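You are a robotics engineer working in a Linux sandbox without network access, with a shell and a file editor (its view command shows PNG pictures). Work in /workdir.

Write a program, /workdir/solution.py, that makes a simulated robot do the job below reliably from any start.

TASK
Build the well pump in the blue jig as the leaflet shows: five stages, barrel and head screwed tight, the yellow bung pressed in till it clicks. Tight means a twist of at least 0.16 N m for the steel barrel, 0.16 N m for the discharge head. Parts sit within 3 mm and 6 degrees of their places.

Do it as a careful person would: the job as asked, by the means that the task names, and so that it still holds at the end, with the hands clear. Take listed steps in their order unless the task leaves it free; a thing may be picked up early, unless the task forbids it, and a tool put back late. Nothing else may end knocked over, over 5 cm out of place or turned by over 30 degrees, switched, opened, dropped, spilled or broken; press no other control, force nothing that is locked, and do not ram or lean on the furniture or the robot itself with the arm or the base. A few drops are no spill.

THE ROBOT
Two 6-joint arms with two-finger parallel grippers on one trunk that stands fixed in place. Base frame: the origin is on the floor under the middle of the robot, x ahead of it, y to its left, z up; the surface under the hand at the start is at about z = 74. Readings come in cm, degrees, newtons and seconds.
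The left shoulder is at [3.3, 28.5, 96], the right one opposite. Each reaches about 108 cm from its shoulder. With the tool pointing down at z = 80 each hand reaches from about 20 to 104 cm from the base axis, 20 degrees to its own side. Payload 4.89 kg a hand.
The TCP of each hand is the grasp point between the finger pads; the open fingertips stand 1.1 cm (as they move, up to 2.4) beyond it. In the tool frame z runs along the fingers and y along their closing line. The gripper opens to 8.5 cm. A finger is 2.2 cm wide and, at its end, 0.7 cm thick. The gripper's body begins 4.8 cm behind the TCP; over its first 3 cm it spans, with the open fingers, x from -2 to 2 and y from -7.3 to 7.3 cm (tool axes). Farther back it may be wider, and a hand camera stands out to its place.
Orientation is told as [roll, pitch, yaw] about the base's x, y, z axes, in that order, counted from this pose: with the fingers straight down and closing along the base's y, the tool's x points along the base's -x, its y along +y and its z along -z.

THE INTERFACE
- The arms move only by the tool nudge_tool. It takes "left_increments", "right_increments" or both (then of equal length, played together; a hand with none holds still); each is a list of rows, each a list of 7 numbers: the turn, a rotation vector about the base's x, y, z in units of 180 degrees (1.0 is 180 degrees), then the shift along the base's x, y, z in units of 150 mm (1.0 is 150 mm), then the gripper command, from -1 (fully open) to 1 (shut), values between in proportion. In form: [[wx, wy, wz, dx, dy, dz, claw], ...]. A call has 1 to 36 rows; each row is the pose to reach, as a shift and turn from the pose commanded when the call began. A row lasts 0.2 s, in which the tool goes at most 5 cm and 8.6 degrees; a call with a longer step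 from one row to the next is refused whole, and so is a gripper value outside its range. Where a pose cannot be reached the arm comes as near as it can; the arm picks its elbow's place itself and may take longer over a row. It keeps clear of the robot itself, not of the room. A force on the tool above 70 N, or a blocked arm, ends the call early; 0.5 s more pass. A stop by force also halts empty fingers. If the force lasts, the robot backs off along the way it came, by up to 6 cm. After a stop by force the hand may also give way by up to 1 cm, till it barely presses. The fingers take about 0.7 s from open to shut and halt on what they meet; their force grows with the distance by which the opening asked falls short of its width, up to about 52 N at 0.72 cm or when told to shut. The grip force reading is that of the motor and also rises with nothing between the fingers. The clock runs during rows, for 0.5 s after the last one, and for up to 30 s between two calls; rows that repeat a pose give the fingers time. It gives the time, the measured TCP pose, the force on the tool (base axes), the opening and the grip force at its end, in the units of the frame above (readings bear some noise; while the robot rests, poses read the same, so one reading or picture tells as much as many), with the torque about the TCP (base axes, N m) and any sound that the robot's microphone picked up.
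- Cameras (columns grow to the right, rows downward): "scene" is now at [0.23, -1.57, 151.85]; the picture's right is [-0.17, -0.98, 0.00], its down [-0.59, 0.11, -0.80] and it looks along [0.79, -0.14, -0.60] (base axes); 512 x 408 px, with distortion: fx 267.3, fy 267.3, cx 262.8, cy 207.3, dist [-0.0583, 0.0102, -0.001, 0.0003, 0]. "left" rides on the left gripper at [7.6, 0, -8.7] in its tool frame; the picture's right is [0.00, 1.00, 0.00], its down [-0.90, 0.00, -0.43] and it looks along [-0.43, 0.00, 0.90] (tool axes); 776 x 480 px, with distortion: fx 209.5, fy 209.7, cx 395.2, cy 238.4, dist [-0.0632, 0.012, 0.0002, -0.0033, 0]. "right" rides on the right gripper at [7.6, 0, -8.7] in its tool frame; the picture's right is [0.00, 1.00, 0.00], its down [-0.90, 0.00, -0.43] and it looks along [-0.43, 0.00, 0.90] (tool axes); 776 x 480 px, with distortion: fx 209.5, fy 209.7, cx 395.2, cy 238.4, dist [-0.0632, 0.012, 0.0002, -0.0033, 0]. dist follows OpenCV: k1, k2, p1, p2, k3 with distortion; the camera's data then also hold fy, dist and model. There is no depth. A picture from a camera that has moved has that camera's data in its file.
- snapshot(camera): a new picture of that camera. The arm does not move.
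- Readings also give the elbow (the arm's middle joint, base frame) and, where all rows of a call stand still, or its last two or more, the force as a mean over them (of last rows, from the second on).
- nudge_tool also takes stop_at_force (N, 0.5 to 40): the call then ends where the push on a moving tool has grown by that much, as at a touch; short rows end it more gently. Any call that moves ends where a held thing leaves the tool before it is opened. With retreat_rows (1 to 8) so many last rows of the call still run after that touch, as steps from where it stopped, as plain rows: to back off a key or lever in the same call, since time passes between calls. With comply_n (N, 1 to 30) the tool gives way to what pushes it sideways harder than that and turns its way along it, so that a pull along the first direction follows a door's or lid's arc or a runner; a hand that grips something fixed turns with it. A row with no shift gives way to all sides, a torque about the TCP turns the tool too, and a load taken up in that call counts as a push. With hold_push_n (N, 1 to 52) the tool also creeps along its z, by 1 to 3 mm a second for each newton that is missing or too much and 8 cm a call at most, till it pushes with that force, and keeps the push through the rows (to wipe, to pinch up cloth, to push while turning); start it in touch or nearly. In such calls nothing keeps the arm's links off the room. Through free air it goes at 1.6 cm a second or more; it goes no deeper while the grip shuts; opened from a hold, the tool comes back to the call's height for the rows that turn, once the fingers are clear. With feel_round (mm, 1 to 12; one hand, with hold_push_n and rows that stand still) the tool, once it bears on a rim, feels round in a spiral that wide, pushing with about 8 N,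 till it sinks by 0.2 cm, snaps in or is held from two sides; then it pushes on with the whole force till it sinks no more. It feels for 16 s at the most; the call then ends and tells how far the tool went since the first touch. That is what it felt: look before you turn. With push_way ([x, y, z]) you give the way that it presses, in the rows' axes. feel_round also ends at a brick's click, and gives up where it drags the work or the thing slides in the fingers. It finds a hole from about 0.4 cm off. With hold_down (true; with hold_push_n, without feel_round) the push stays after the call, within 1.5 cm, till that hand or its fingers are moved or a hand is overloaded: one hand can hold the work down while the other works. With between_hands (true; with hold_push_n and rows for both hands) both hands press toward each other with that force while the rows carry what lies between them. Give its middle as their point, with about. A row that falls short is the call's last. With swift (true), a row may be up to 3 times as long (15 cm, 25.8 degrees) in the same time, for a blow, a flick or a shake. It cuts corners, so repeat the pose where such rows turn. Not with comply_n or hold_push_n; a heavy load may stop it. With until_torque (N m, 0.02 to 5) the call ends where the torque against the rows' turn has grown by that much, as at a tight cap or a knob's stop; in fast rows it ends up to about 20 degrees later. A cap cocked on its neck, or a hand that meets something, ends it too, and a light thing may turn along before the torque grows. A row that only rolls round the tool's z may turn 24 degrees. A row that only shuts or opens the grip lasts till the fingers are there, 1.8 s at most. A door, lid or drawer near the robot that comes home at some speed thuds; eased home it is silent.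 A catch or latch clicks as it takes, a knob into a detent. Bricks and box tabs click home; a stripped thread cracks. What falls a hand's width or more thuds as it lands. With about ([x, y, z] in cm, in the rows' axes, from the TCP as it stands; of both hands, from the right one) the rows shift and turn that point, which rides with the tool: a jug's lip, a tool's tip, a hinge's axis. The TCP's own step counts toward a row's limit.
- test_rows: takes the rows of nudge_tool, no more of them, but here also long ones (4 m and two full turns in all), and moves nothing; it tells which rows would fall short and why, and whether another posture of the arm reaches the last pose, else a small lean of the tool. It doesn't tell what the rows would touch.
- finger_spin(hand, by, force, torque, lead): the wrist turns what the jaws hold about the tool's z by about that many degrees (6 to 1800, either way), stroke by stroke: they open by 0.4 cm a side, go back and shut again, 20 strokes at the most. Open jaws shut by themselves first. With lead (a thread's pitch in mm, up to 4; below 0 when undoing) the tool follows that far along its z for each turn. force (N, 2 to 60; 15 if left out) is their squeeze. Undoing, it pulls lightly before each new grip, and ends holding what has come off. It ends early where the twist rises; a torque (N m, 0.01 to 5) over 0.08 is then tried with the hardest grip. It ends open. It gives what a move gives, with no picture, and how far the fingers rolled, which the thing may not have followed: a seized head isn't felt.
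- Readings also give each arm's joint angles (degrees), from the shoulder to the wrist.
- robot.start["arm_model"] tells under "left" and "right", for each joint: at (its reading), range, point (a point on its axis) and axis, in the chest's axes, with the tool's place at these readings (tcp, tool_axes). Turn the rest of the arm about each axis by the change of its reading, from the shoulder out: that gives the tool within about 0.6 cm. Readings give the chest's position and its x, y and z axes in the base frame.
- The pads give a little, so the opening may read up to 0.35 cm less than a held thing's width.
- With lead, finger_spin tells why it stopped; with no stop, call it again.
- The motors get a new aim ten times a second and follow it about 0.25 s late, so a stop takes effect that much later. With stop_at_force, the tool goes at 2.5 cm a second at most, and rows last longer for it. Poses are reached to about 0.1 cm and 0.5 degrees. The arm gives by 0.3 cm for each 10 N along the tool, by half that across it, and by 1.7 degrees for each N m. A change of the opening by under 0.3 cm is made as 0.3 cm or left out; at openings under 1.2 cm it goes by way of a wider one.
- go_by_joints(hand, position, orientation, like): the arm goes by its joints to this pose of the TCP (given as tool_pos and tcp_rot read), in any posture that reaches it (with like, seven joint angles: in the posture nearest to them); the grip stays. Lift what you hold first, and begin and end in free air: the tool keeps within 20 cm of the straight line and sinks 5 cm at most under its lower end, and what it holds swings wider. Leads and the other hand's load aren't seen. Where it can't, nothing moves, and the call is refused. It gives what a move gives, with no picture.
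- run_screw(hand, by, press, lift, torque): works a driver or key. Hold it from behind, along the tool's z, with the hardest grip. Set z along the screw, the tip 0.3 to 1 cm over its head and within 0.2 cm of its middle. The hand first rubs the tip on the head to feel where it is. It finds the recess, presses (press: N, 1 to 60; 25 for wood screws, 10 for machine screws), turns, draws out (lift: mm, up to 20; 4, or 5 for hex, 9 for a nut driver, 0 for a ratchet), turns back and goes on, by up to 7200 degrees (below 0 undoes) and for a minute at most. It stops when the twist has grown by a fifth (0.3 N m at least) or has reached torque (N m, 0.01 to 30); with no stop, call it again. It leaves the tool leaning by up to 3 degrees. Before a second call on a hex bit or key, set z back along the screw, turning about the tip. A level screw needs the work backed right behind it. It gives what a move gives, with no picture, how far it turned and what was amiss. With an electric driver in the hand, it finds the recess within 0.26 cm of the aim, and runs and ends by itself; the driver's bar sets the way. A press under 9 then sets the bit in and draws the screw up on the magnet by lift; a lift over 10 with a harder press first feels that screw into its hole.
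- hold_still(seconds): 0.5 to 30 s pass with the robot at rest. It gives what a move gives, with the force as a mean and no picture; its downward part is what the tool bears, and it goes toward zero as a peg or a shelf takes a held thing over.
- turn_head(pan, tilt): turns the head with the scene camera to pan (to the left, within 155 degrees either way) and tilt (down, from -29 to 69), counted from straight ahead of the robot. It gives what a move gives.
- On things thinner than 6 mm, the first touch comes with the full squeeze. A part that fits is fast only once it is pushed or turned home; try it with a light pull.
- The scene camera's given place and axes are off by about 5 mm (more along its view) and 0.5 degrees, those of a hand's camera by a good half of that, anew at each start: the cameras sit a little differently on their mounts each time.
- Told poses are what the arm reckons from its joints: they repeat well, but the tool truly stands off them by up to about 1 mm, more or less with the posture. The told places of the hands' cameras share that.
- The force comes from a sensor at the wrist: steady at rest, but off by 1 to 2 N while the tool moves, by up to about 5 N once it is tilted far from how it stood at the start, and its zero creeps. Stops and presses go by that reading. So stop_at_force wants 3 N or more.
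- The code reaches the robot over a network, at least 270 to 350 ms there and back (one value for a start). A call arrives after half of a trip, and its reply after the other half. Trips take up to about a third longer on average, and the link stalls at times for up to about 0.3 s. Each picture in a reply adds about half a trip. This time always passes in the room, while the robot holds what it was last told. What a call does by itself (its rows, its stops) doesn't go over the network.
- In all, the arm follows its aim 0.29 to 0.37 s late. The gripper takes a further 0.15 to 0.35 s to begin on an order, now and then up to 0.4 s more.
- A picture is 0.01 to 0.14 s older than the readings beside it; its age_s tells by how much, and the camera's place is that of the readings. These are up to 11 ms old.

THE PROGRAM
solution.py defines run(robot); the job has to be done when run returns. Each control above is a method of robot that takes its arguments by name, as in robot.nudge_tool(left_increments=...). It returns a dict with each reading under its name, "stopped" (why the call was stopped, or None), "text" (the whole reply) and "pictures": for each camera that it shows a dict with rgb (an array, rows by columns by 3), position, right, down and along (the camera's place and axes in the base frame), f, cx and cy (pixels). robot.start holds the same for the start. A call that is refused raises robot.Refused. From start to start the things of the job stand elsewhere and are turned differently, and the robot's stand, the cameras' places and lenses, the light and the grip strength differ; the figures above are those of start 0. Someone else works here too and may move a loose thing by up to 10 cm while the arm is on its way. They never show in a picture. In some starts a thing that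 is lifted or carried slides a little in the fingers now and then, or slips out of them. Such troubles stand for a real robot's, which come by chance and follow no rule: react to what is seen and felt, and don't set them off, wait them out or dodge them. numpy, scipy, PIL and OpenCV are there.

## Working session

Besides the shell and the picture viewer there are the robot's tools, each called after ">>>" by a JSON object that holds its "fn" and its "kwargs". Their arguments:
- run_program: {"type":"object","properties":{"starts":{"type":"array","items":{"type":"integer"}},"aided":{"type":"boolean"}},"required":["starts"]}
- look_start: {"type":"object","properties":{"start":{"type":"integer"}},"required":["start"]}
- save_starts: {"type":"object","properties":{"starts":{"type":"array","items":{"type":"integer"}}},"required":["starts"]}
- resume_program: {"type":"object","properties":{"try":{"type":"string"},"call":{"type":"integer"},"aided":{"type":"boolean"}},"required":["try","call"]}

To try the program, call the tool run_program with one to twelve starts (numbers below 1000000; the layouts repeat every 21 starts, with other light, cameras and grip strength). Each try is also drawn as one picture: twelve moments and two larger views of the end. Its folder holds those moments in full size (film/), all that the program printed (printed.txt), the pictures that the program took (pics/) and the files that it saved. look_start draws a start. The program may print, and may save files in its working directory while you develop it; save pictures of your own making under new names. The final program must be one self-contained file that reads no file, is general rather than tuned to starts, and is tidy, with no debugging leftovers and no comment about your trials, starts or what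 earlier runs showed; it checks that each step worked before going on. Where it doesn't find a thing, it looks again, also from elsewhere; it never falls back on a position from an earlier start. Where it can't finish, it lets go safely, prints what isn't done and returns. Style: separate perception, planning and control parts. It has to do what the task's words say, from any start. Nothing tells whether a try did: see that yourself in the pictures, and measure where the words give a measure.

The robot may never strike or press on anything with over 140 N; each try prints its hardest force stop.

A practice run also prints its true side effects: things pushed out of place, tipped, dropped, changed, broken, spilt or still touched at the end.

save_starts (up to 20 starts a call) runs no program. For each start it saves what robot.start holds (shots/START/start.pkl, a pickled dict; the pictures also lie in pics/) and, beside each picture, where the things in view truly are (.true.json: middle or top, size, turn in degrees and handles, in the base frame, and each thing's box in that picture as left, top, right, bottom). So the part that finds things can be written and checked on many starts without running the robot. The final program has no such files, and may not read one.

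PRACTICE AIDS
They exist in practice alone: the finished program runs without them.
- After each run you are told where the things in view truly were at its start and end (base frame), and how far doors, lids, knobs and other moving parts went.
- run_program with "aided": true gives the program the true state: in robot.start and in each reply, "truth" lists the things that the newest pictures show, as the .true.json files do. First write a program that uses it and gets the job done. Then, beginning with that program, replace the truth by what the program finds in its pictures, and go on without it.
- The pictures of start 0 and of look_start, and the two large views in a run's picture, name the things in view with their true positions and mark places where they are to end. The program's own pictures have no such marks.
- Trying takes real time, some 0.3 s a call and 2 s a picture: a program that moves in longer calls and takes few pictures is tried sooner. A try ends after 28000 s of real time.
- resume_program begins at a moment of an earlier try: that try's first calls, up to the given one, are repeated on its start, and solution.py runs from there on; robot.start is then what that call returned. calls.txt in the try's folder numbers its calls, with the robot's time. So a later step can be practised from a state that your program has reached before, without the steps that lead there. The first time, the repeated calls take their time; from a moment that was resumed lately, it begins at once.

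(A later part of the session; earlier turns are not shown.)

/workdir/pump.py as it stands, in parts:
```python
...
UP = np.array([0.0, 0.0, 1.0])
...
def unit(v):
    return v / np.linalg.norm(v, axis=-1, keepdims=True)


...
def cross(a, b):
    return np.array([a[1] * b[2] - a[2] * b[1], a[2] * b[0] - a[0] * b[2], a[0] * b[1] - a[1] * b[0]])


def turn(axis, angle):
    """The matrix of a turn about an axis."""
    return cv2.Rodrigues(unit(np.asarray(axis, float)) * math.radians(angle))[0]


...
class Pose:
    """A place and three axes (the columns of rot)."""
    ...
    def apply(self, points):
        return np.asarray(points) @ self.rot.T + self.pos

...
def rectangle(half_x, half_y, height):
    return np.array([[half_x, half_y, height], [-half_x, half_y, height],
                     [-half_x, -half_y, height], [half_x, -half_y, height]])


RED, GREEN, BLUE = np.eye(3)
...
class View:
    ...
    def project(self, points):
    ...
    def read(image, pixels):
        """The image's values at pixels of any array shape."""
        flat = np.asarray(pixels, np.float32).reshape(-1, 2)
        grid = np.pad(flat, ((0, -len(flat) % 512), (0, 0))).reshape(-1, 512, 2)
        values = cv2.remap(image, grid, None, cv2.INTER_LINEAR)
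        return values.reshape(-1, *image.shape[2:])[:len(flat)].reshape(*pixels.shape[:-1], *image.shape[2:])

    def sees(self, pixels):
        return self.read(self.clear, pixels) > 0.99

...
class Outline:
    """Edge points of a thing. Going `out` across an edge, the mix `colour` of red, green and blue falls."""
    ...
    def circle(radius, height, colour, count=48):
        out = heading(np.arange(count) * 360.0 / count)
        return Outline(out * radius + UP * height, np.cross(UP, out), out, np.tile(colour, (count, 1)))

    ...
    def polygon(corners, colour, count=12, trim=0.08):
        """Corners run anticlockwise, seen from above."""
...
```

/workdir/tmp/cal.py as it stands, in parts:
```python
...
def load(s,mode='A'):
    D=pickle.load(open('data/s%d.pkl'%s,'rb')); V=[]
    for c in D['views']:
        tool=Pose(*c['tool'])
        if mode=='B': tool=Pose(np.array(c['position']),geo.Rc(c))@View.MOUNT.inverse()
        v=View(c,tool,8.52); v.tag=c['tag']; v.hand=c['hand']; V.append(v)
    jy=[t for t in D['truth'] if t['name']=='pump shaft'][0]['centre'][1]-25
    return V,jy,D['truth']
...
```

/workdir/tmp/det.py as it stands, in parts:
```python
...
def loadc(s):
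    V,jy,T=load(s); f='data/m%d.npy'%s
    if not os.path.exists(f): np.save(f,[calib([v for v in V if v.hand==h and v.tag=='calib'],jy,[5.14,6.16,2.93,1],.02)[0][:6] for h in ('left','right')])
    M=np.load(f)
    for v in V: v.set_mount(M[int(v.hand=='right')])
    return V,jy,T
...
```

```bash
cd /workdir; cat src/d_kin.py src/f_arm.py; cat tmp/cal.py tmp/det.py tmp/crop.py; cat solution.py
```

```text
class Kinematics:
    """Closed-form kinematics of one arm, elbow up, with the link sizes of the robot's arm model."""
    LOW = np.array([-170.0, -60.0, 14.0, -250.0, 20.0, -172.0])
    HIGH = np.array([170.0, 110.0, 150.0, 60.0, 160.0, 172.0])

    def __init__(self, start, hand):
        model = start["arm_model"][hand]
        chest = Pose(np.array(start["chest position"]), np.array(start["chest axes"]).T)
        points = chest.apply(np.array(model["point"]))
        normal = unit(chest.rot @ np.array(model["axis"][1]))
        along_wrist = unit(chest.rot @ np.array(model["axis"][5]))
        self.base = np.array([*points[0][:2], points[1][2]])
        flat = [p - normal * ((p - self.base) @ normal) for p in points]
        self.upper = np.linalg.norm(flat[3] - self.base)
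        self.fore = np.linalg.norm(flat[4] - flat[3])
        self.side = (points[5] - self.base) @ normal
        reach = chest.apply(model["tcp"]) - points[5]
        self.wrist = abs(reach @ along_wrist)
        self.hand = math.sqrt(reach @ reach - self.wrist ** 2)

    def chain(self, q):
        """The tool's pose and the points elbow, forearm's end, wrist's side and wrist's middle."""
        ahead = heading(q[0])
        normal = cross(UP, ahead)

        def in_plane(angle):
            return UP * math.cos(math.radians(angle)) + ahead * math.sin(math.radians(angle))

        elbow = self.base + self.upper * in_plane(q[1])
        end = elbow + self.fore * in_plane(q[1] + q[2])
        link = in_plane(q[1] + q[2] + q[3])
        side = end + self.side * normal
        middle = side + self.wrist * link
        z = turn(link, -q[4]) @ normal
        x = turn(z, q[5]) @ -link
        return Pose(middle + self.hand * z, np.column_stack([x, cross(z, x), z])), np.array([elbow, end, side, middle])

    def solve(self, pose, checked=True):
        """Joint angles for a tool pose, or None if it is out of comfortable reach."""
        z = pose.axis
        middle = pose.pos - self.hand * z - self.base
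        first = azimuth_of(middle) - math.degrees(math.asin(np.clip(self.side / math.hypot(*middle[:2]), -1, 1)))
        ahead = heading(first)
        normal = cross(UP, ahead)
        link = unit(cross(z, normal))
        end = middle - self.wrist * link
        out, high = end @ ahead, end[2]
        bend = (out ** 2 + high ** 2 - self.upper ** 2 - self.fore ** 2) / (2 * self.upper * self.fore)
        if checked and abs(bend) > 1:
            return None
        elbow = math.acos(np.clip(bend, -1, 1))
        shoulder = math.atan2(out, high) - math.atan2(self.fore * math.sin(elbow), self.upper + self.fore * math.cos(elbow))
        shoulder, elbow = math.degrees(shoulder), math.degrees(elbow)
        q = np.array([first, shoulder, elbow, angle_about(UP, link, normal) - shoulder - elbow,
                      -angle_about(normal, z, link), angle_about(-link, pose.rot[:, 0], z)])
        return q if not checked or (np.all(q >= self.LOW) and np.all(q <= self.HIGH)) else None
class Arm:
    """One arm. It keeps book of the commanded pose, since rows count from there."""
    MAX_ROWS = 36
    FULL_GAP = 8.5

    def __init__(self, robot, hand):
        self.robot, self.hand = robot, hand
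        self.reply = robot.start
        self.kin = Kinematics(robot.start, hand)
        self.aim = self.measured
        self.claw = -1.0
        self.mount = np.zeros(6)

    @property
    def measured(self):
        rot = Rotation.from_euler("xyz", self.reply[self.hand + "_tcp_rot"], degrees=True).as_matrix()
        return Pose(np.array(self.reply[self.hand + "_tool_pos"], float), rot @ TOOL_DOWN)

    @property
    def gap(self):
        return self.reply[self.hand + "_finger_gap"]

    @property
    def force(self):
        return np.array(self.reply[self.hand + "_wrist_force"], float)

    @property
    def torque(self):
        return np.array(self.reply[self.hand + "_torque"], float)

    def play(self, poses, **options):
        """Runs the poses as rows. Returns why the motion stopped, or None."""
        for first in range(0, len(poses), self.MAX_ROWS):
            batch = poses[first:first + self.MAX_ROWS]
            rows = [[*map(float, turn_vector(p.rot @ self.aim.rot.T) / 180),
                     *map(float, (p.pos - self.aim.pos) / 15), self.claw] for p in batch]
            self.reply = self.robot.nudge_tool(**{self.hand + "_increments": rows}, **options)
            if self.reply["stopped"]:
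                self.aim = self.measured
                return self.reply["stopped"]
            self.aim = batch[-1]
        return None

    def line(self, goal, step=3.0, swing=7.0):
        """Evenly spaced poses from the commanded pose to the goal."""
        shift, spin = goal.pos - self.aim.pos, turn_vector(goal.rot @ self.aim.rot.T)
        count = max(1, math.ceil(max(np.linalg.norm(shift) / step, np.linalg.norm(spin) / swing)))
        return [Pose(self.aim.pos + shift * k / count, from_turn_vector(spin * k / count) @ self.aim.rot)
                for k in range(1, count + 1)]

    def swing(self, goal):
        """Poses along an even motion of the joints to the goal."""
        a, b = self.kin.solve(self.aim, checked=False), self.kin.solve(goal, checked=False)
        count = 1
        while True:
            poses = [self.kin.chain(a + (b - a) * k / count)[0] for k in range(count + 1)]
            steps = [(np.linalg.norm(p.pos - o.pos) / 4.0, np.linalg.norm(turn_vector(p.rot @ o.rot.T)) / 8.0)
                     for o, p in zip(poses, poses[1:])]
            if np.max(steps) <= 1:
                return poses[1:]
            count = math.ceil(count * np.max(steps))

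    def rest(self, seconds=0.5):
        self.reply = self.robot.hold_still(seconds=seconds)

    def set_gap(self, gap):
        self.claw = float(np.clip(1 - 2 * gap / self.FULL_GAP, -1, 1))
        self.play([self.aim])
import sys,pickle; sys.path.insert(0,'/workdir')
from pump import *
import geo
np.set_printoptions(precision=3,suppress=True,linewidth=200)
def load(s,mode='A'):
    D=pickle.load(open('data/s%d.pkl'%s,'rb')); V=[]
    for c in D['views']:
        tool=Pose(*c['tool'])
        if mode=='B': tool=Pose(np.array(c['position']),geo.Rc(c))@View.MOUNT.inverse()
        v=View(c,tool,8.52); v.tag=c['tag']; v.hand=c['hand']; V.append(v)
    jy=[t for t in D['truth'] if t['name']=='pump shaft'][0]['centre'][1]-25
    return V,jy,D['truth']
BL=np.array([0,0,1.])
def model(d):
    a=Outline.polygon(rectangle(d[0],d[1],0),BL,16); b=Outline.polygon(rectangle(d[2],d[2],d[3]),-BL,10)
    return a,b
def calib(V,jy,dims,sd):
    x=np.r_[np.zeros(6),85.3,jy,74.8,0,dims,0]; x0=x.copy()
    def pose(x): return Pose(x[6:9],turn(UP,x[9]))
    for it,reach in enumerate((2,2,1.5,1.5)):
        obs=[]
        for v in V:
            v.set_mount(x[:6]); a,b=model(x[10:14]); eye=pose(x).inverse().apply(v.camera.pos)
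            keep=np.r_[np.ones(len(a.points),bool),-b.facing(eye)*x[13]*209/np.linalg.norm(eye)>1.5]
            o=Outline.join([a,b]).only(keep)
            sh=best_shift(v,o,pose(x),16) if it==0 else 0
            g,f,n=find_edges(v,o,pose(x),reach,sh); obs.append((np.flatnonzero(keep)[g],f,n))
        def res(x,split=False):
            o=Outline.join(model(x[10:14])); out=[]
            for v,(i,f,n) in zip(V,obs):
                v.set_mount(x[:6]); out.append(np.sum((v.project(pose(x).apply(o.points[i]))-f)*n,1)+x[14]*o.colour[i,2])
            return out if split else np.concatenate(out)
        for _ in range(2): x=robust_solve(res,x,np.r_[[.3]*3,[.3]*3,5,5,5,5,[sd]*4,1],x0)
    r=res(x,True)
    return x,[np.sqrt(np.mean(np.minimum(q**2,1))) for q in r],[len(q) for q in r]
if __name__=='__main__':
  for mode in 'AB':
    print(mode); X=[]
    for s in (0,1,2,6,7,21):
        V,jy,_=load(s,mode)
        for h in ('left','right'):
            x,r,n=calib([v for v in V if v.hand==h and v.tag=='calib'],jy,[5.2,6.2,3.07,.7],1); X.append(x)
            print(s,h[0],x,np.round(np.mean(r),3),np.round(max(r),2),min(n))
import sys,time,os; sys.path.insert(0,'/workdir/tmp')
from cal import *
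def loadc(s):
    V,jy,T=load(s); f='data/m%d.npy'%s
    if not os.path.exists(f): np.save(f,[calib([v for v in V if v.hand==h and v.tag=='calib'],jy,[5.14,6.16,2.93,1],.02)[0][:6] for h in ('left','right')])
    M=np.load(f)
    for v in V: v.set_mount(M[int(v.hand=='right')])
    return V,jy,T
if __name__=='__main__':
  for s in (0,1,2,3,4,5,6,7,8,9,21,28):
    V,jy,T=loadc(s); t0=time.time()
    B=BenchMap([v for v in V if v.tag=='survey'],(56,-75),(118,75)); out=[]
    for k in ROUND_THINGS+(BARREL,):
        C=B.candidates(k,.15); tr=[np.array(t['centre'][:2]) for t in T if t['name'].split()[-1]==k.name.split()[-1]]
        err=max([min([np.linalg.norm(c.middle[:2]-p) for c in C[:k.count]] or [99]) for p in tr] or [0])
        out.append('%s %s|%s%s'%(k.name.split()[-1][:4],'%.2f'%C[k.count-1].score if len(C)>=k.count else 'MISS','%.2f'%C[k.count].score if len(C)>k.count else '-',' E%.1f'%err if err>.5 else ''))
    print(s,'%.1fs'%(time.time()-t0),'  '.join(out),C[0].middle.round(1) if C else '',round(azimuth_of(C[0].pose.axis)) if C else '')
import sys; sys.path.insert(0,'/workdir')
from geo import *
def virt(c,P,half,n=400):
    """pinhole view from the camera's place, aimed at P"""
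    p=np.asarray(c['position'],float); a=np.asarray(P,float)-p; D=np.linalg.norm(a); a/=D
    r=np.asarray(c['right'],float); r=r-a*(r@a); r/=np.linalg.norm(r); d=np.cross(a,r)
    u,v=np.meshgrid(np.linspace(half,-half,n),np.linspace(half,-half,n))
    Q=np.asarray(P)+u[...,None]*r+v[...,None]*d
    m=proj(c,Q).reshape(n,n,2).astype(np.float32)
    return cv2.remap(c['rgb'],m[...,0],m[...,1],cv2.INTER_CUBIC)[:,:,::-1].copy()
if __name__=='__main__':
    L=pickle.load(open('runs/005_start0/looks.pkl','rb'))
    T={'poppet':(72.8,32.6,75,3),'imp':(82.4,33.4,74.8,3),'imp2':(87.4,44.8,74.8,3),'housing':(81.4,21.5,77,5),'bush':(74.6,11.4,74.7,2),'seat':(74.5,2.5,75,3.5),'diff':(68.8,-22.2,75,3.5),'band':(81.3,-25.9,75,3.8),'head':(81.3,-15.4,76.5,4.5),'jig':(85.5,-5,75,8),'barrel':(93.1,-27.1,77,8),'bung':(90,-52,75,3)}
    ims=[virt(L[k+str(i)],v[:3],v[3]) for k,v in T.items() for i in (0,1)]
    cv2.imwrite('tmp/a.png',np.vstack([np.hstack(ims[4*k:4*k+4]) for k in range(3)]))
    cv2.imwrite('tmp/b.png',np.vstack([np.hstack(ims[4*k:4*k+4]) for k in range(3,6)]))
    seen={}
    for k,c in L.items():
        for t in c.get('truth') or []: seen[t['name']]=t
    for t in seen.values(): print(t)
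import sys,time,pickle; sys.path.insert(0,'/workdir')
from pump import *
def run(robot):
    t0=time.time()
    truth=robot.start['truth']; jy=[t for t in truth if t['name']=='pump shaft'][0]['centre'][1]-25
    arms={h:Arm(robot,h) for h in ('left','right')}; S={'left':1,'right':-1}
    out={'truth':truth,'start':robot.start,'views':[]}
    def go(a,p): 
        r=a.play(a.swing(p)); assert r is None,r
    def snap(a,tag):
        a.rest(); c=robot.snapshot(camera=a.hand)['pictures'][a.hand]; c['tag']=tag; c['hand']=a.hand; m=a.measured; c['tool']=(m.pos,m.rot); c['aim']=(a.aim.pos,a.aim.rot); out['views'].append(c)
    def park(a): go(a,Pose(np.array([52,50*S[a.hand],104.]),leaning(180,0)))
    park(arms['right'])
    for h,a in arms.items():
        s=S[h]
        for x,y,l in ((72,44,0),(86,44,-18),(84,16,-18),(72,16,0)):
            go(a,Pose(np.array([x,s*y,97.]),leaning(180,l))); snap(a,'survey')
        J=np.array([85,jy,0.])
        for off,az,l in (((-8,4,88),180,-15),((-8,8,92),-120,15),((-3,3,97),-85,30),((0,0,84),-85,30),((0,0,84),-35,30),((-3,0,98),-35,30),((0,0,88),-55,45)):
            p=Pose(J+np.array(off)*[1,s,1],leaning(az*s,l))
            if a.kin.solve(p) is None: print('skip',h,off,az); continue
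            go(a,p); snap(a,'calib')
        go(a,Pose(np.array([70,s*25,100.]),leaning(-50*s,30)))
        park(a)
    pickle.dump(out,open('looks.pkl','wb')); print('real',t0,time.time())
```

View /workdir/start0/pics/000_scene.png

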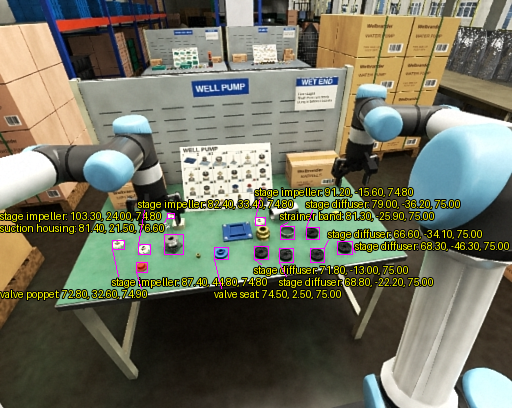

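View /workdir/tmp/a.png

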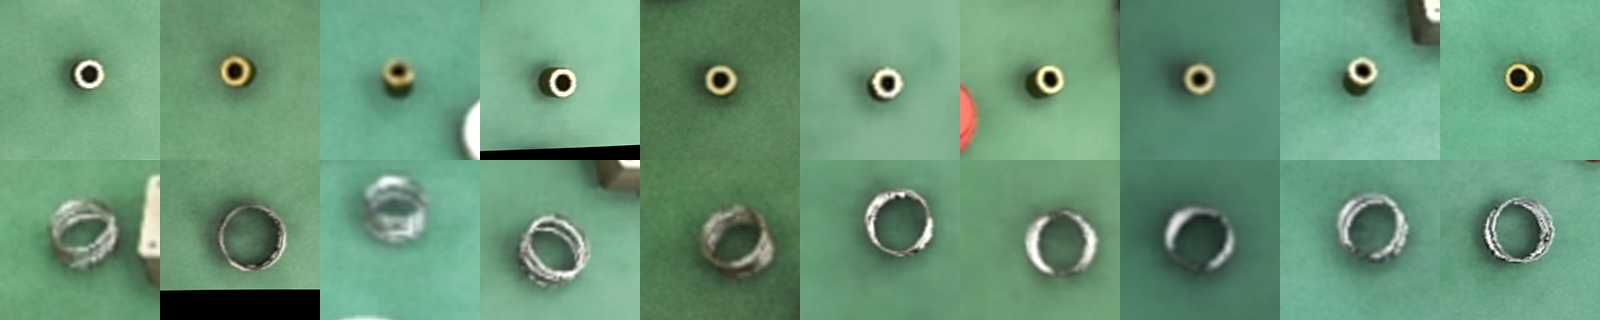

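View /workdir/tmp/b.png

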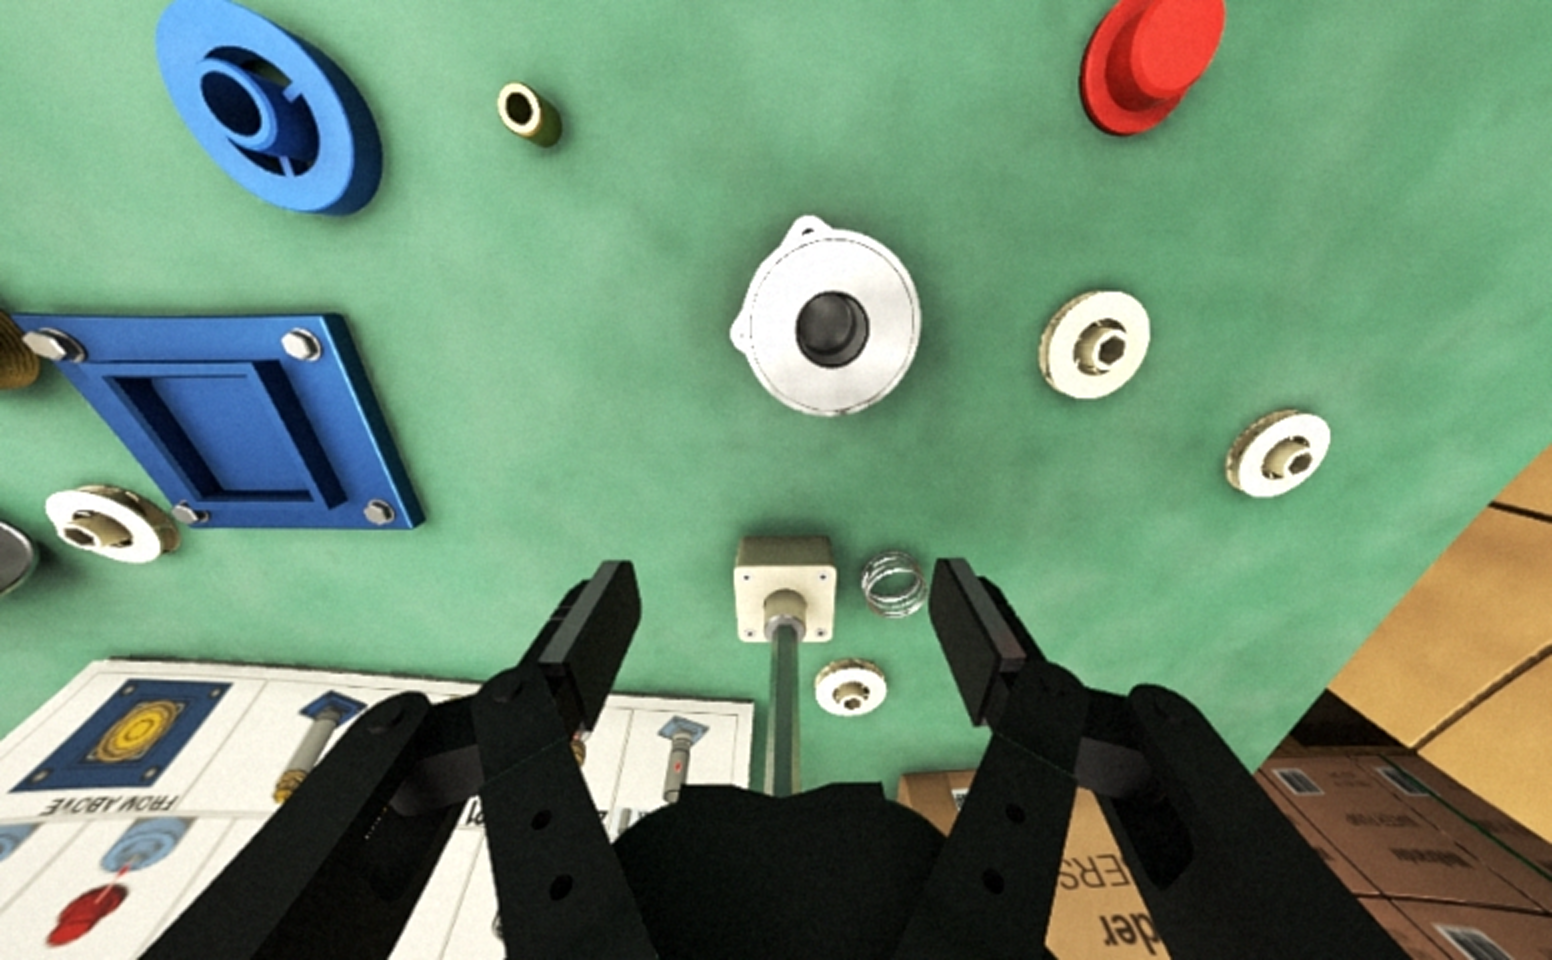

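```bash
cd /workdir; ls tmp runs runs/005_start0 shots/0 shots/0/pics; python3 - <<'P'
import pickle
for s in (0,):
    D=pickle.load(open('data/s%d.pkl'%s,'rb'))
    for t in D['truth']: print(t)
P
```

```text
runs:
002_start1
003_start0
004_start0
005_start0
006_start0
007_start0
007_start1
007_start7
008_start2
008_start21
008_start28
008_start3
008_start4
008_start5
008_start6
008_start8
008_start9

runs/005_start0:
calls.txt
film
film.png
looks.pkl
pics
printed.txt
solution.py

shots/0:
pics
start.pkl

shots/0/pics:
000_left.json
000_left.png
000_left.true.json
000_right.json
000_right.png
000_right.true.json
000_scene.json
000_scene.png
000_scene.true.json

tmp:
a.png
b.png
cal.py
col.py
crop.py
det.py
dims.py
leaf0.png
leaf1.png
leaf2.png
leaf3.png
leaf4.png
leaf5.png
leaf6.png
leaf7.png
leaf8.png
ortho.py
rect.py
{'name': 'suction housing', 'centre': [81.4, 21.5, 76.6], 'size': [6.0, 6.0, 5.2], 'yaw': -124.0, 'tilt': 0, 'foot_top_z': [74.0, 79.2]}
{'name': 'strainer band', 'centre': [81.3, -25.9, 75.0], 'size': [6.0, 6.0, 2.0], 'yaw': 156.0, 'tilt': 0, 'foot_top_z': [74.0, 76.0]}
{'name': 'pump shaft', 'centre': [94.5, 20.0, 81.4], 'size': [2.0, 2.0, 14.0], 'yaw': -90.0, 'tilt': 0, 'foot_top_z': [74.4, 88.4]}
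{'name': 'stage impeller', 'centre': [103.3, 24.0, 74.8], 'size': [4.4, 4.4, 1.6], 'yaw': 178.0, 'tilt': 0, 'foot_top_z': [74.0, 75.6]}
{'name': 'stage diffuser', 'centre': [71.8, -13.0, 75.0], 'size': [5.5, 5.5, 2.0], 'yaw': 26.0, 'tilt': 0, 'foot_top_z': [74.0, 75.9]}
{'name': 'stage impeller', 'centre': [87.4, 44.8, 74.8], 'size': [4.4, 4.4, 1.6], 'yaw': -8.0, 'tilt': 0, 'foot_top_z': [74.0, 75.6]}
{'name': 'stage diffuser', 'centre': [66.6, -34.1, 75.0], 'size': [5.5, 5.5, 2.0], 'yaw': -56.0, 'tilt': 0, 'foot_top_z': [74.0, 75.9]}
{'name': 'stage impeller', 'centre': [82.4, 33.4, 74.8], 'size': [4.4, 4.4, 1.6], 'yaw': -172.0, 'tilt': 0, 'foot_top_z': [74.0, 75.6]}
{'name': 'stage diffuser', 'centre': [68.3, -46.3, 75.0], 'size': [5.5, 5.5, 2.0], 'yaw': -163.0, 'tilt': 0, 'foot_top_z': [74.0, 75.9]}
{'name': 'stage impeller', 'centre': [91.2, -15.6, 74.8], 'size': [4.4, 4.4, 1.6], 'yaw': 88.0, 'tilt': 0, 'foot_top_z': [74.0, 75.6]}
{'name': 'stage diffuser', 'centre': [68.8, -22.2, 75.0], 'size': [5.5, 5.5, 2.0], 'yaw': -116.0, 'tilt': 0, 'foot_top_z': [74.0, 75.9]}
{'name': 'stage impeller', 'centre': [104.3, 34.7, 74.8], 'size': [4.4, 4.4, 1.6], 'yaw': -39.0, 'tilt': 0, 'foot_top_z': [74.0, 75.6]}
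{'name': 'stage diffuser', 'centre': [79.0, -36.2, 75.0], 'size': [5.5, 5.5, 2.0], 'yaw': -157.0, 'tilt': 0, 'foot_top_z': [74.0, 75.9]}
{'name': 'bronze bush', 'centre': [74.6, 11.4, 74.7], 'size': [1.5, 1.5, 1.4], 'yaw': 11.0, 'tilt': 0, 'foot_top_z': [74.0, 75.4]}
{'name': 'valve seat', 'centre': [74.5, 2.5, 75.0], 'size': [5.5, 5.5, 2.0], 'yaw': -2.0, 'tilt': 0, 'foot_top_z': [74.0, 76.0]}
{'name': 'valve poppet', 'centre': [72.8, 32.6, 74.9], 'size': [4.0, 4.0, 1.9], 'yaw': -143.0, 'tilt': 0, 'foot_top_z': [74.0, 75.9]}
```

View /workdir/tmp/leaf0.png

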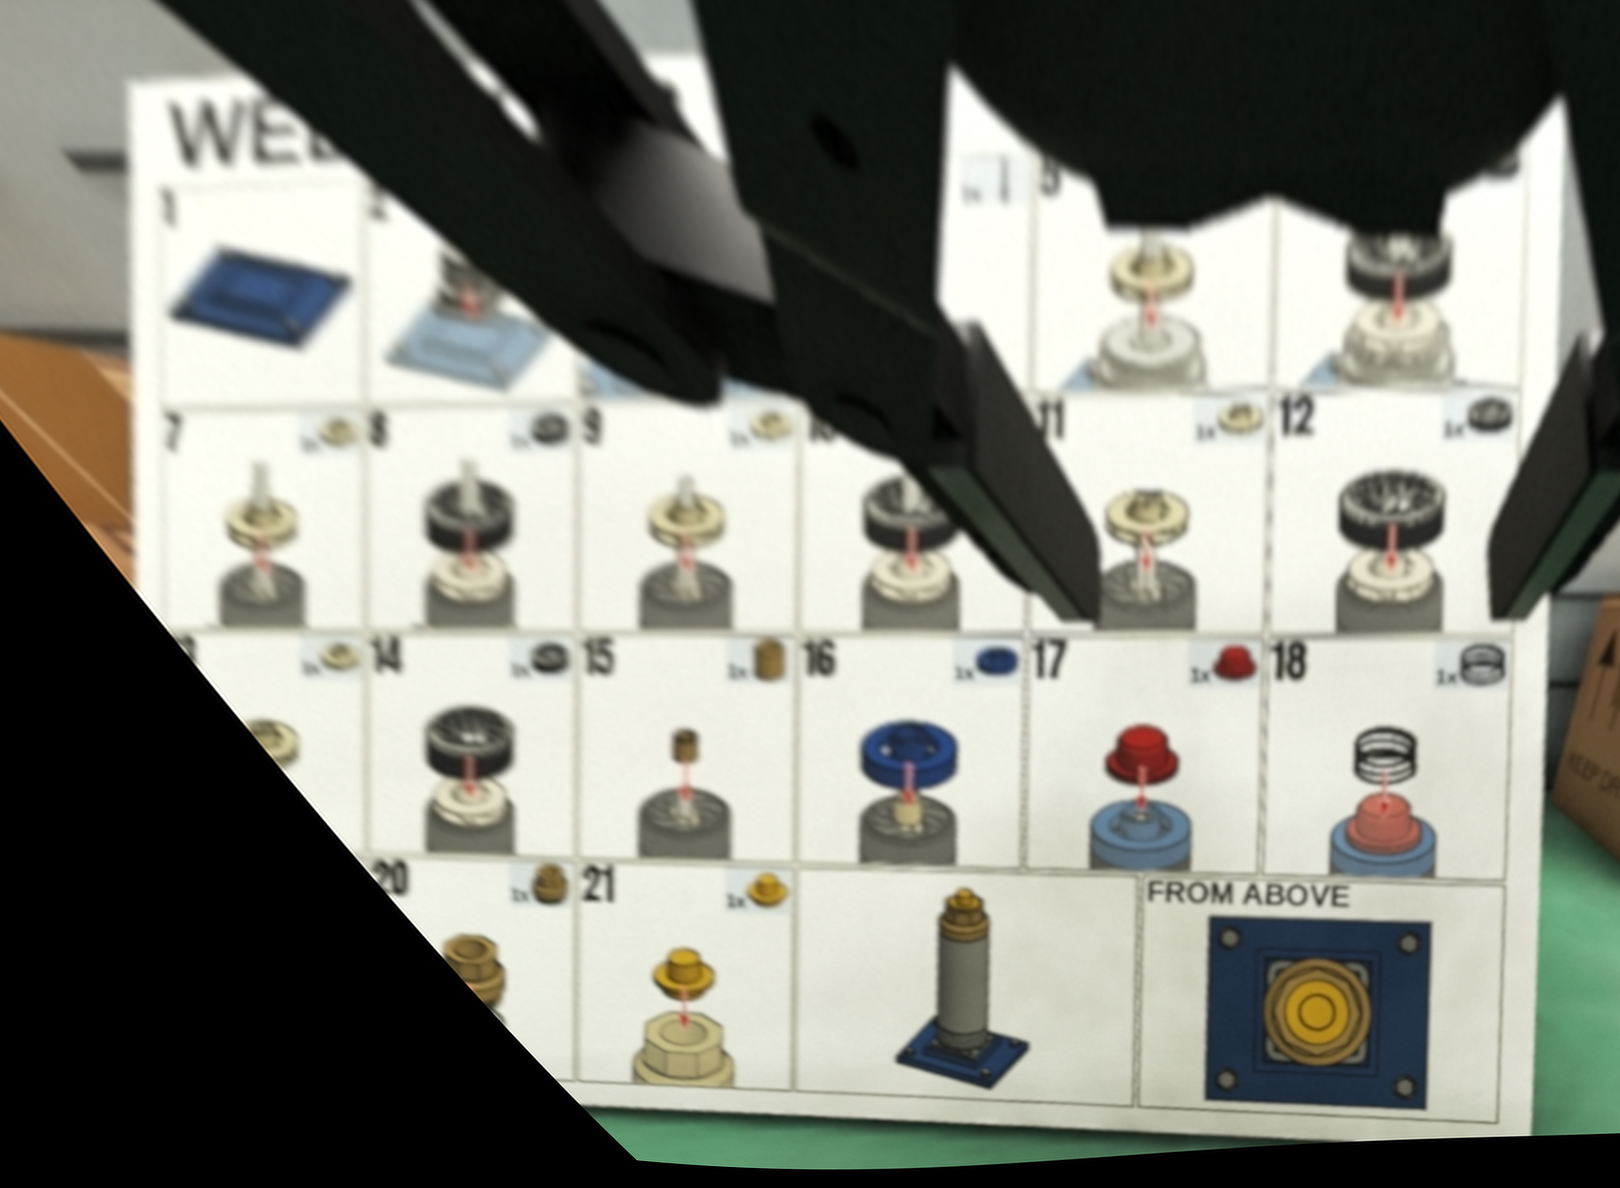

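```bash
cd /workdir; python3 - <<'P'
import cv2,glob
for f in sorted(glob.glob('tmp/leaf*.png')): print(f,cv2.imread(f).shape)
P
cat tmp/ortho.py; cat shots/0/pics/000_right.true.json | head -c 1500
```

```text
tmp/leaf0.png (1188, 1620, 3)
tmp/leaf1.png (1188, 1620, 3)
tmp/leaf2.png (1188, 1620, 3)
tmp/leaf3.png (1188, 1620, 3)
tmp/leaf4.png (1188, 1620, 3)
tmp/leaf5.png (1188, 1620, 3)
tmp/leaf6.png (1188, 1620, 3)
tmp/leaf7.png (1188, 1620, 3)
tmp/leaf8.png (1188, 1620, 3)
import sys; sys.path.insert(0,'/workdir')
from geo import *
S=5
ims=[]
for i in range(10):
    st=pickle.load(open('shots/%d/start.pkl'%i,'rb'))
    x,y=np.meshgrid(np.arange(122,56,-1/S),np.arange(70,-70,-1/S),indexing='ij')
    P=np.stack([x,y,np.full_like(x,75)],-1)
    c=st['pictures']['scene']; m=proj(c,P).reshape(*x.shape,2).astype(np.float32)
    im=cv2.remap(c['rgb'],m[...,0],m[...,1],cv2.INTER_CUBIC)
    for gx in range(60,121,10): cv2.putText(im,str(gx),(0,int((122-gx)*S)),0,.4,(255,0,0))
    for gy in range(-60,61,20): cv2.putText(im,str(gy),(int((70-gy)*S),325),0,.4,(255,0,0))
    ims.append(im[:,:,::-1])
cv2.imwrite('tmp/a.png',np.vstack([np.hstack(ims[2*k:2*k+2]) for k in range(5)]))
{"time_s": 0.0, "things": [{"name": "suction housing", "centre": [81.4, 21.5, 76.6], "size": [6.0, 6.0, 5.2], "yaw": -124.0, "tilt": 0, "foot_top_z": [74.0, 79.2], "box": [646, 232, 702, 267]}, {"name": "strainer band", "centre": [81.3, -25.9, 75.0], "size": [6.0, 6.0, 2.0], "yaw": 156.0, "tilt": 0, "foot_top_z": [74.0, 76.0], "box": [458, 233, 488, 261]}, {"name": "pump shaft", "centre": [94.5, 20.0, 81.4], "size": [2.0, 2.0, 14.0], "yaw": -90.0, "tilt": 0, "foot_top_z": [74.4, 88.4], "box": [633, 292, 703, 337]}, {"name": "stage impeller", "centre": [103.3, 24.0, 74.8], "size": [4.4, 4.4, 1.6], "yaw": 178.0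, "tilt": 0, "foot_top_z": [74.0, 75.6], "box": [619, 307, 638, 321]}, {"name": "stage diffuser", "centre": [71.8, -13.0, 75.0], "size": [5.5, 5.5, 2.0], "yaw": 26.0, "tilt": 0, "foot_top_z": [74.0, 75.9], "box": [525, 191, 557, 220]}, {"name": "stage impeller", "centre": [87.4, 44.8, 74.8], "size": [4.4, 4.4, 1.6], "yaw": -8.0, "tilt": 0, "foot_top_z": [74.0, 75.6], "box": [724, 259, 753, 276]}, {"name": "stage diffuser", "centre": [66.6, -34.1, 75.0], "size": [5.5, 5.5, 2.0], "yaw": -56.0, "tilt": 0, "foot_top_z": [74.0, 75.9], "box": [426, 161, 457, 193]}, {"name": "stage impeller", "centre": [82.4, 33.4, 74.8], "size": [4.4, 4.4, 1.6], "yaw": -172.0, "tilt": 0, "foot_top_z": [74.0, 75.6], "box": [699, 241, 720, 259]}, {"name": "stage diffuser", "centre": [68.3, -46.3, 75.0], "size": [5.5, 5.5, 2.0], "yaw": -163.0, "tilt": 0, "foot_top_z": [74.0, 75.9], "box": [362, 17
```

```bash
cd /workdir; cat > tmp/mos.py <<'P'
import sys; sys.path.insert(0,'/workdir/tmp')
from det import *
S=5
def mosaic(V,z=74.3):
    x,y=np.meshgrid(np.arange(124,56,-1/S),np.arange(75,-75,-1/S),indexing='ij')
    P=np.stack([x,y,np.full_like(x,z)],-1); best=np.zeros(x.shape); im=np.zeros(x.shape+(3,),np.uint8)
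    for v in V:
        px=v.project(P); w=unit(v.camera.pos-P)[...,2]*v.sees(px); m=w>best
        im[m]=v.read(v.rgb,px)[m]; best=np.maximum(best,w)
    for gx in range(60,121,10): cv2.putText(im,str(gx),(0,int((124-gx)*S)),0,.4,(255,0,0))
    for gy in range(-60,61,20): cv2.putText(im,str(gy),(int((75-gy)*S),335),0,.4,(255,0,0))
    return im[:,:,::-1]
if __name__=='__main__':
    ims=[mosaic([v for v in loadc(s)[0] if v.tag=='survey']) for s in range(10)]
    cv2.imwrite('tmp/a.png',np.vstack([np.hstack(ims[2*k:2*k+2]) for k in range(5)]))
P
python3 tmp/mos.py
```

```text
(no output)
```

View /workdir/tmp/a.png

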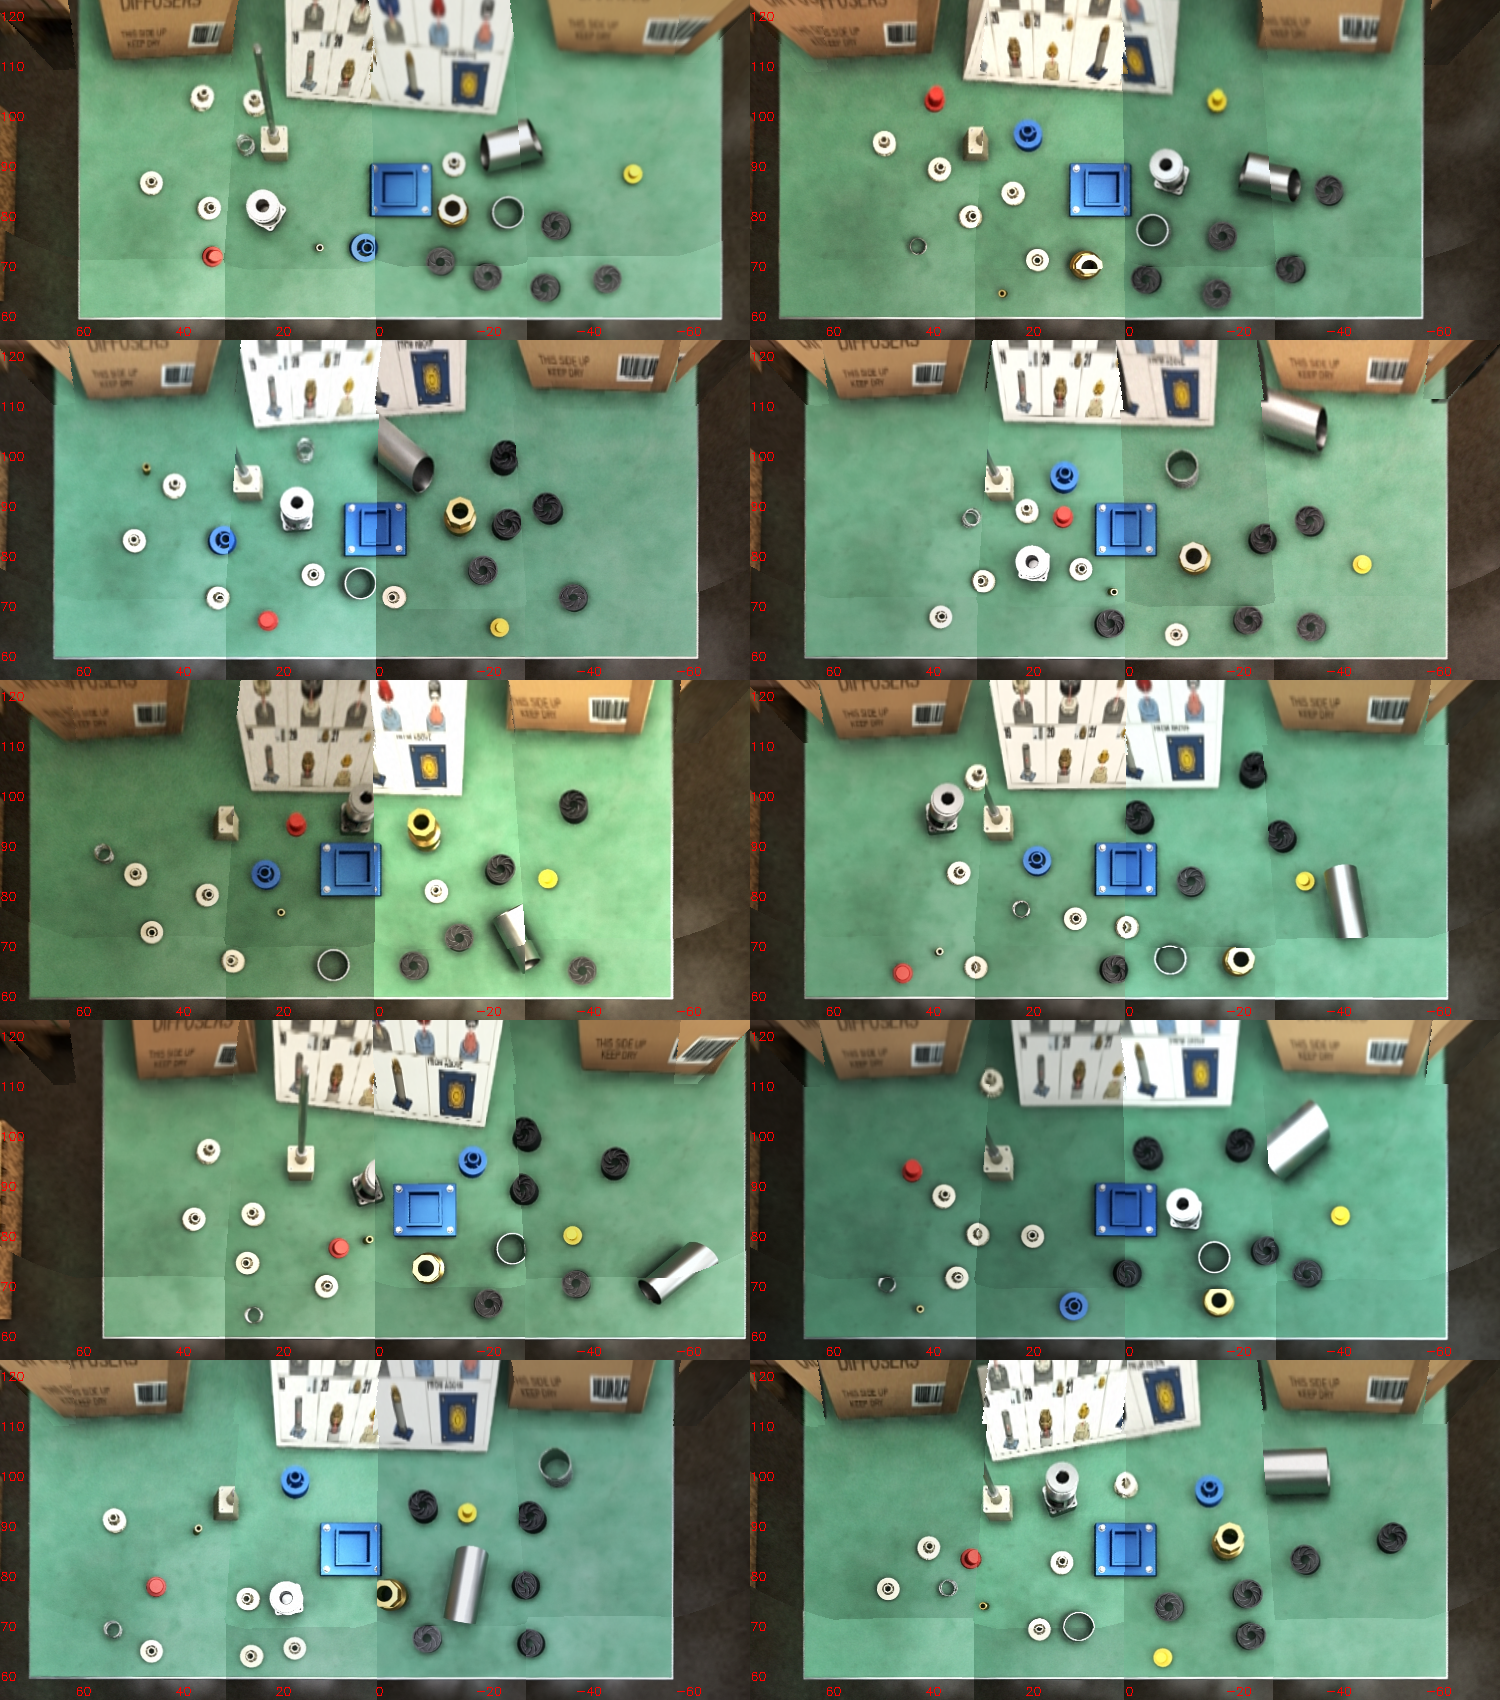

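```bash
cd /workdir; cat > tmp/crop2.py <<'P'
import sys; sys.path.insert(0,'/workdir')
from pump import *
def zoom(v,P,half,n=300):
    """pinhole crop of a View aimed at P; returns BGR image and a projector"""
    p=v.camera.pos; P=np.asarray(P,float); a=unit(P-p); D=np.linalg.norm(P-p)
    r=v.camera.rot[:,0]; r=unit(r-a*(r@a)); d=np.cross(a,r)
    u,w=np.meshgrid(np.linspace(half,-half,n),np.linspace(half,-half,n))
    im=cv2.remap(v.rgb,*[v.project(P+u[...,None]*r+w[...,None]*d)[...,i].astype(np.float32) for i in (0,1)],cv2.INTER_CUBIC)
    def pr(Q):
        q=Q-p; s=D/(q@a); return np.stack([half-(q@r)*s,half-(q@d)*s],-1)*(n-1)/(2*half)
    return np.clip(im,0,255).astype(np.uint8)[:,:,::-1].copy(),pr
def dots(im,pr,Q,c=(255,0,255)):
    for q in pr(Q): cv2.circle(im,(int(round(q[0]*16)),int(round(q[1]*16))),12,c,-1,cv2.LINE_AA,4)
def sheet(ims,cols,f='/workdir/tmp/a.png'):
    ims=list(ims); ims+= [ims[0]*0]*(-len(ims)%cols)
    cv2.imwrite(f,np.vstack([np.hstack(ims[i:i+cols]) for i in range(0,len(ims),cols)]))
P
cat > tmp/t1.py <<'P'
import sys; sys.path.insert(0,'/workdir/tmp')
from det import *
from crop2 import *
ims=[]
for s in (0,1,2,3,6,7):
    V,jy,T=loadc(s); t=[t for t in T if 'housing' in t['name']][0]; P=np.r_[t['centre'][:2],74]
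    V=[v for v in V if v.sees(v.project(P+np.array([[3,3,0],[-3,-3,0],[3,-3,0],[-3,3,0],[0,0,5]]))).all()]
    V.sort(key=lambda v:np.linalg.norm(v.camera.pos-P))
    for v in V[:2]:
        im,pr=zoom(v,P+UP*2.5,5,400); po=Pose(P,turn(UP,t['yaw']))
        for z in (0,.8): dots(im,pr,po.apply(Outline.polygon(rectangle(2.9,2.9,z),RED,5).points))
        ims.append(im)
sheet(ims,4)
P
python3 tmp/t1.py
```

```text
(no output)
```

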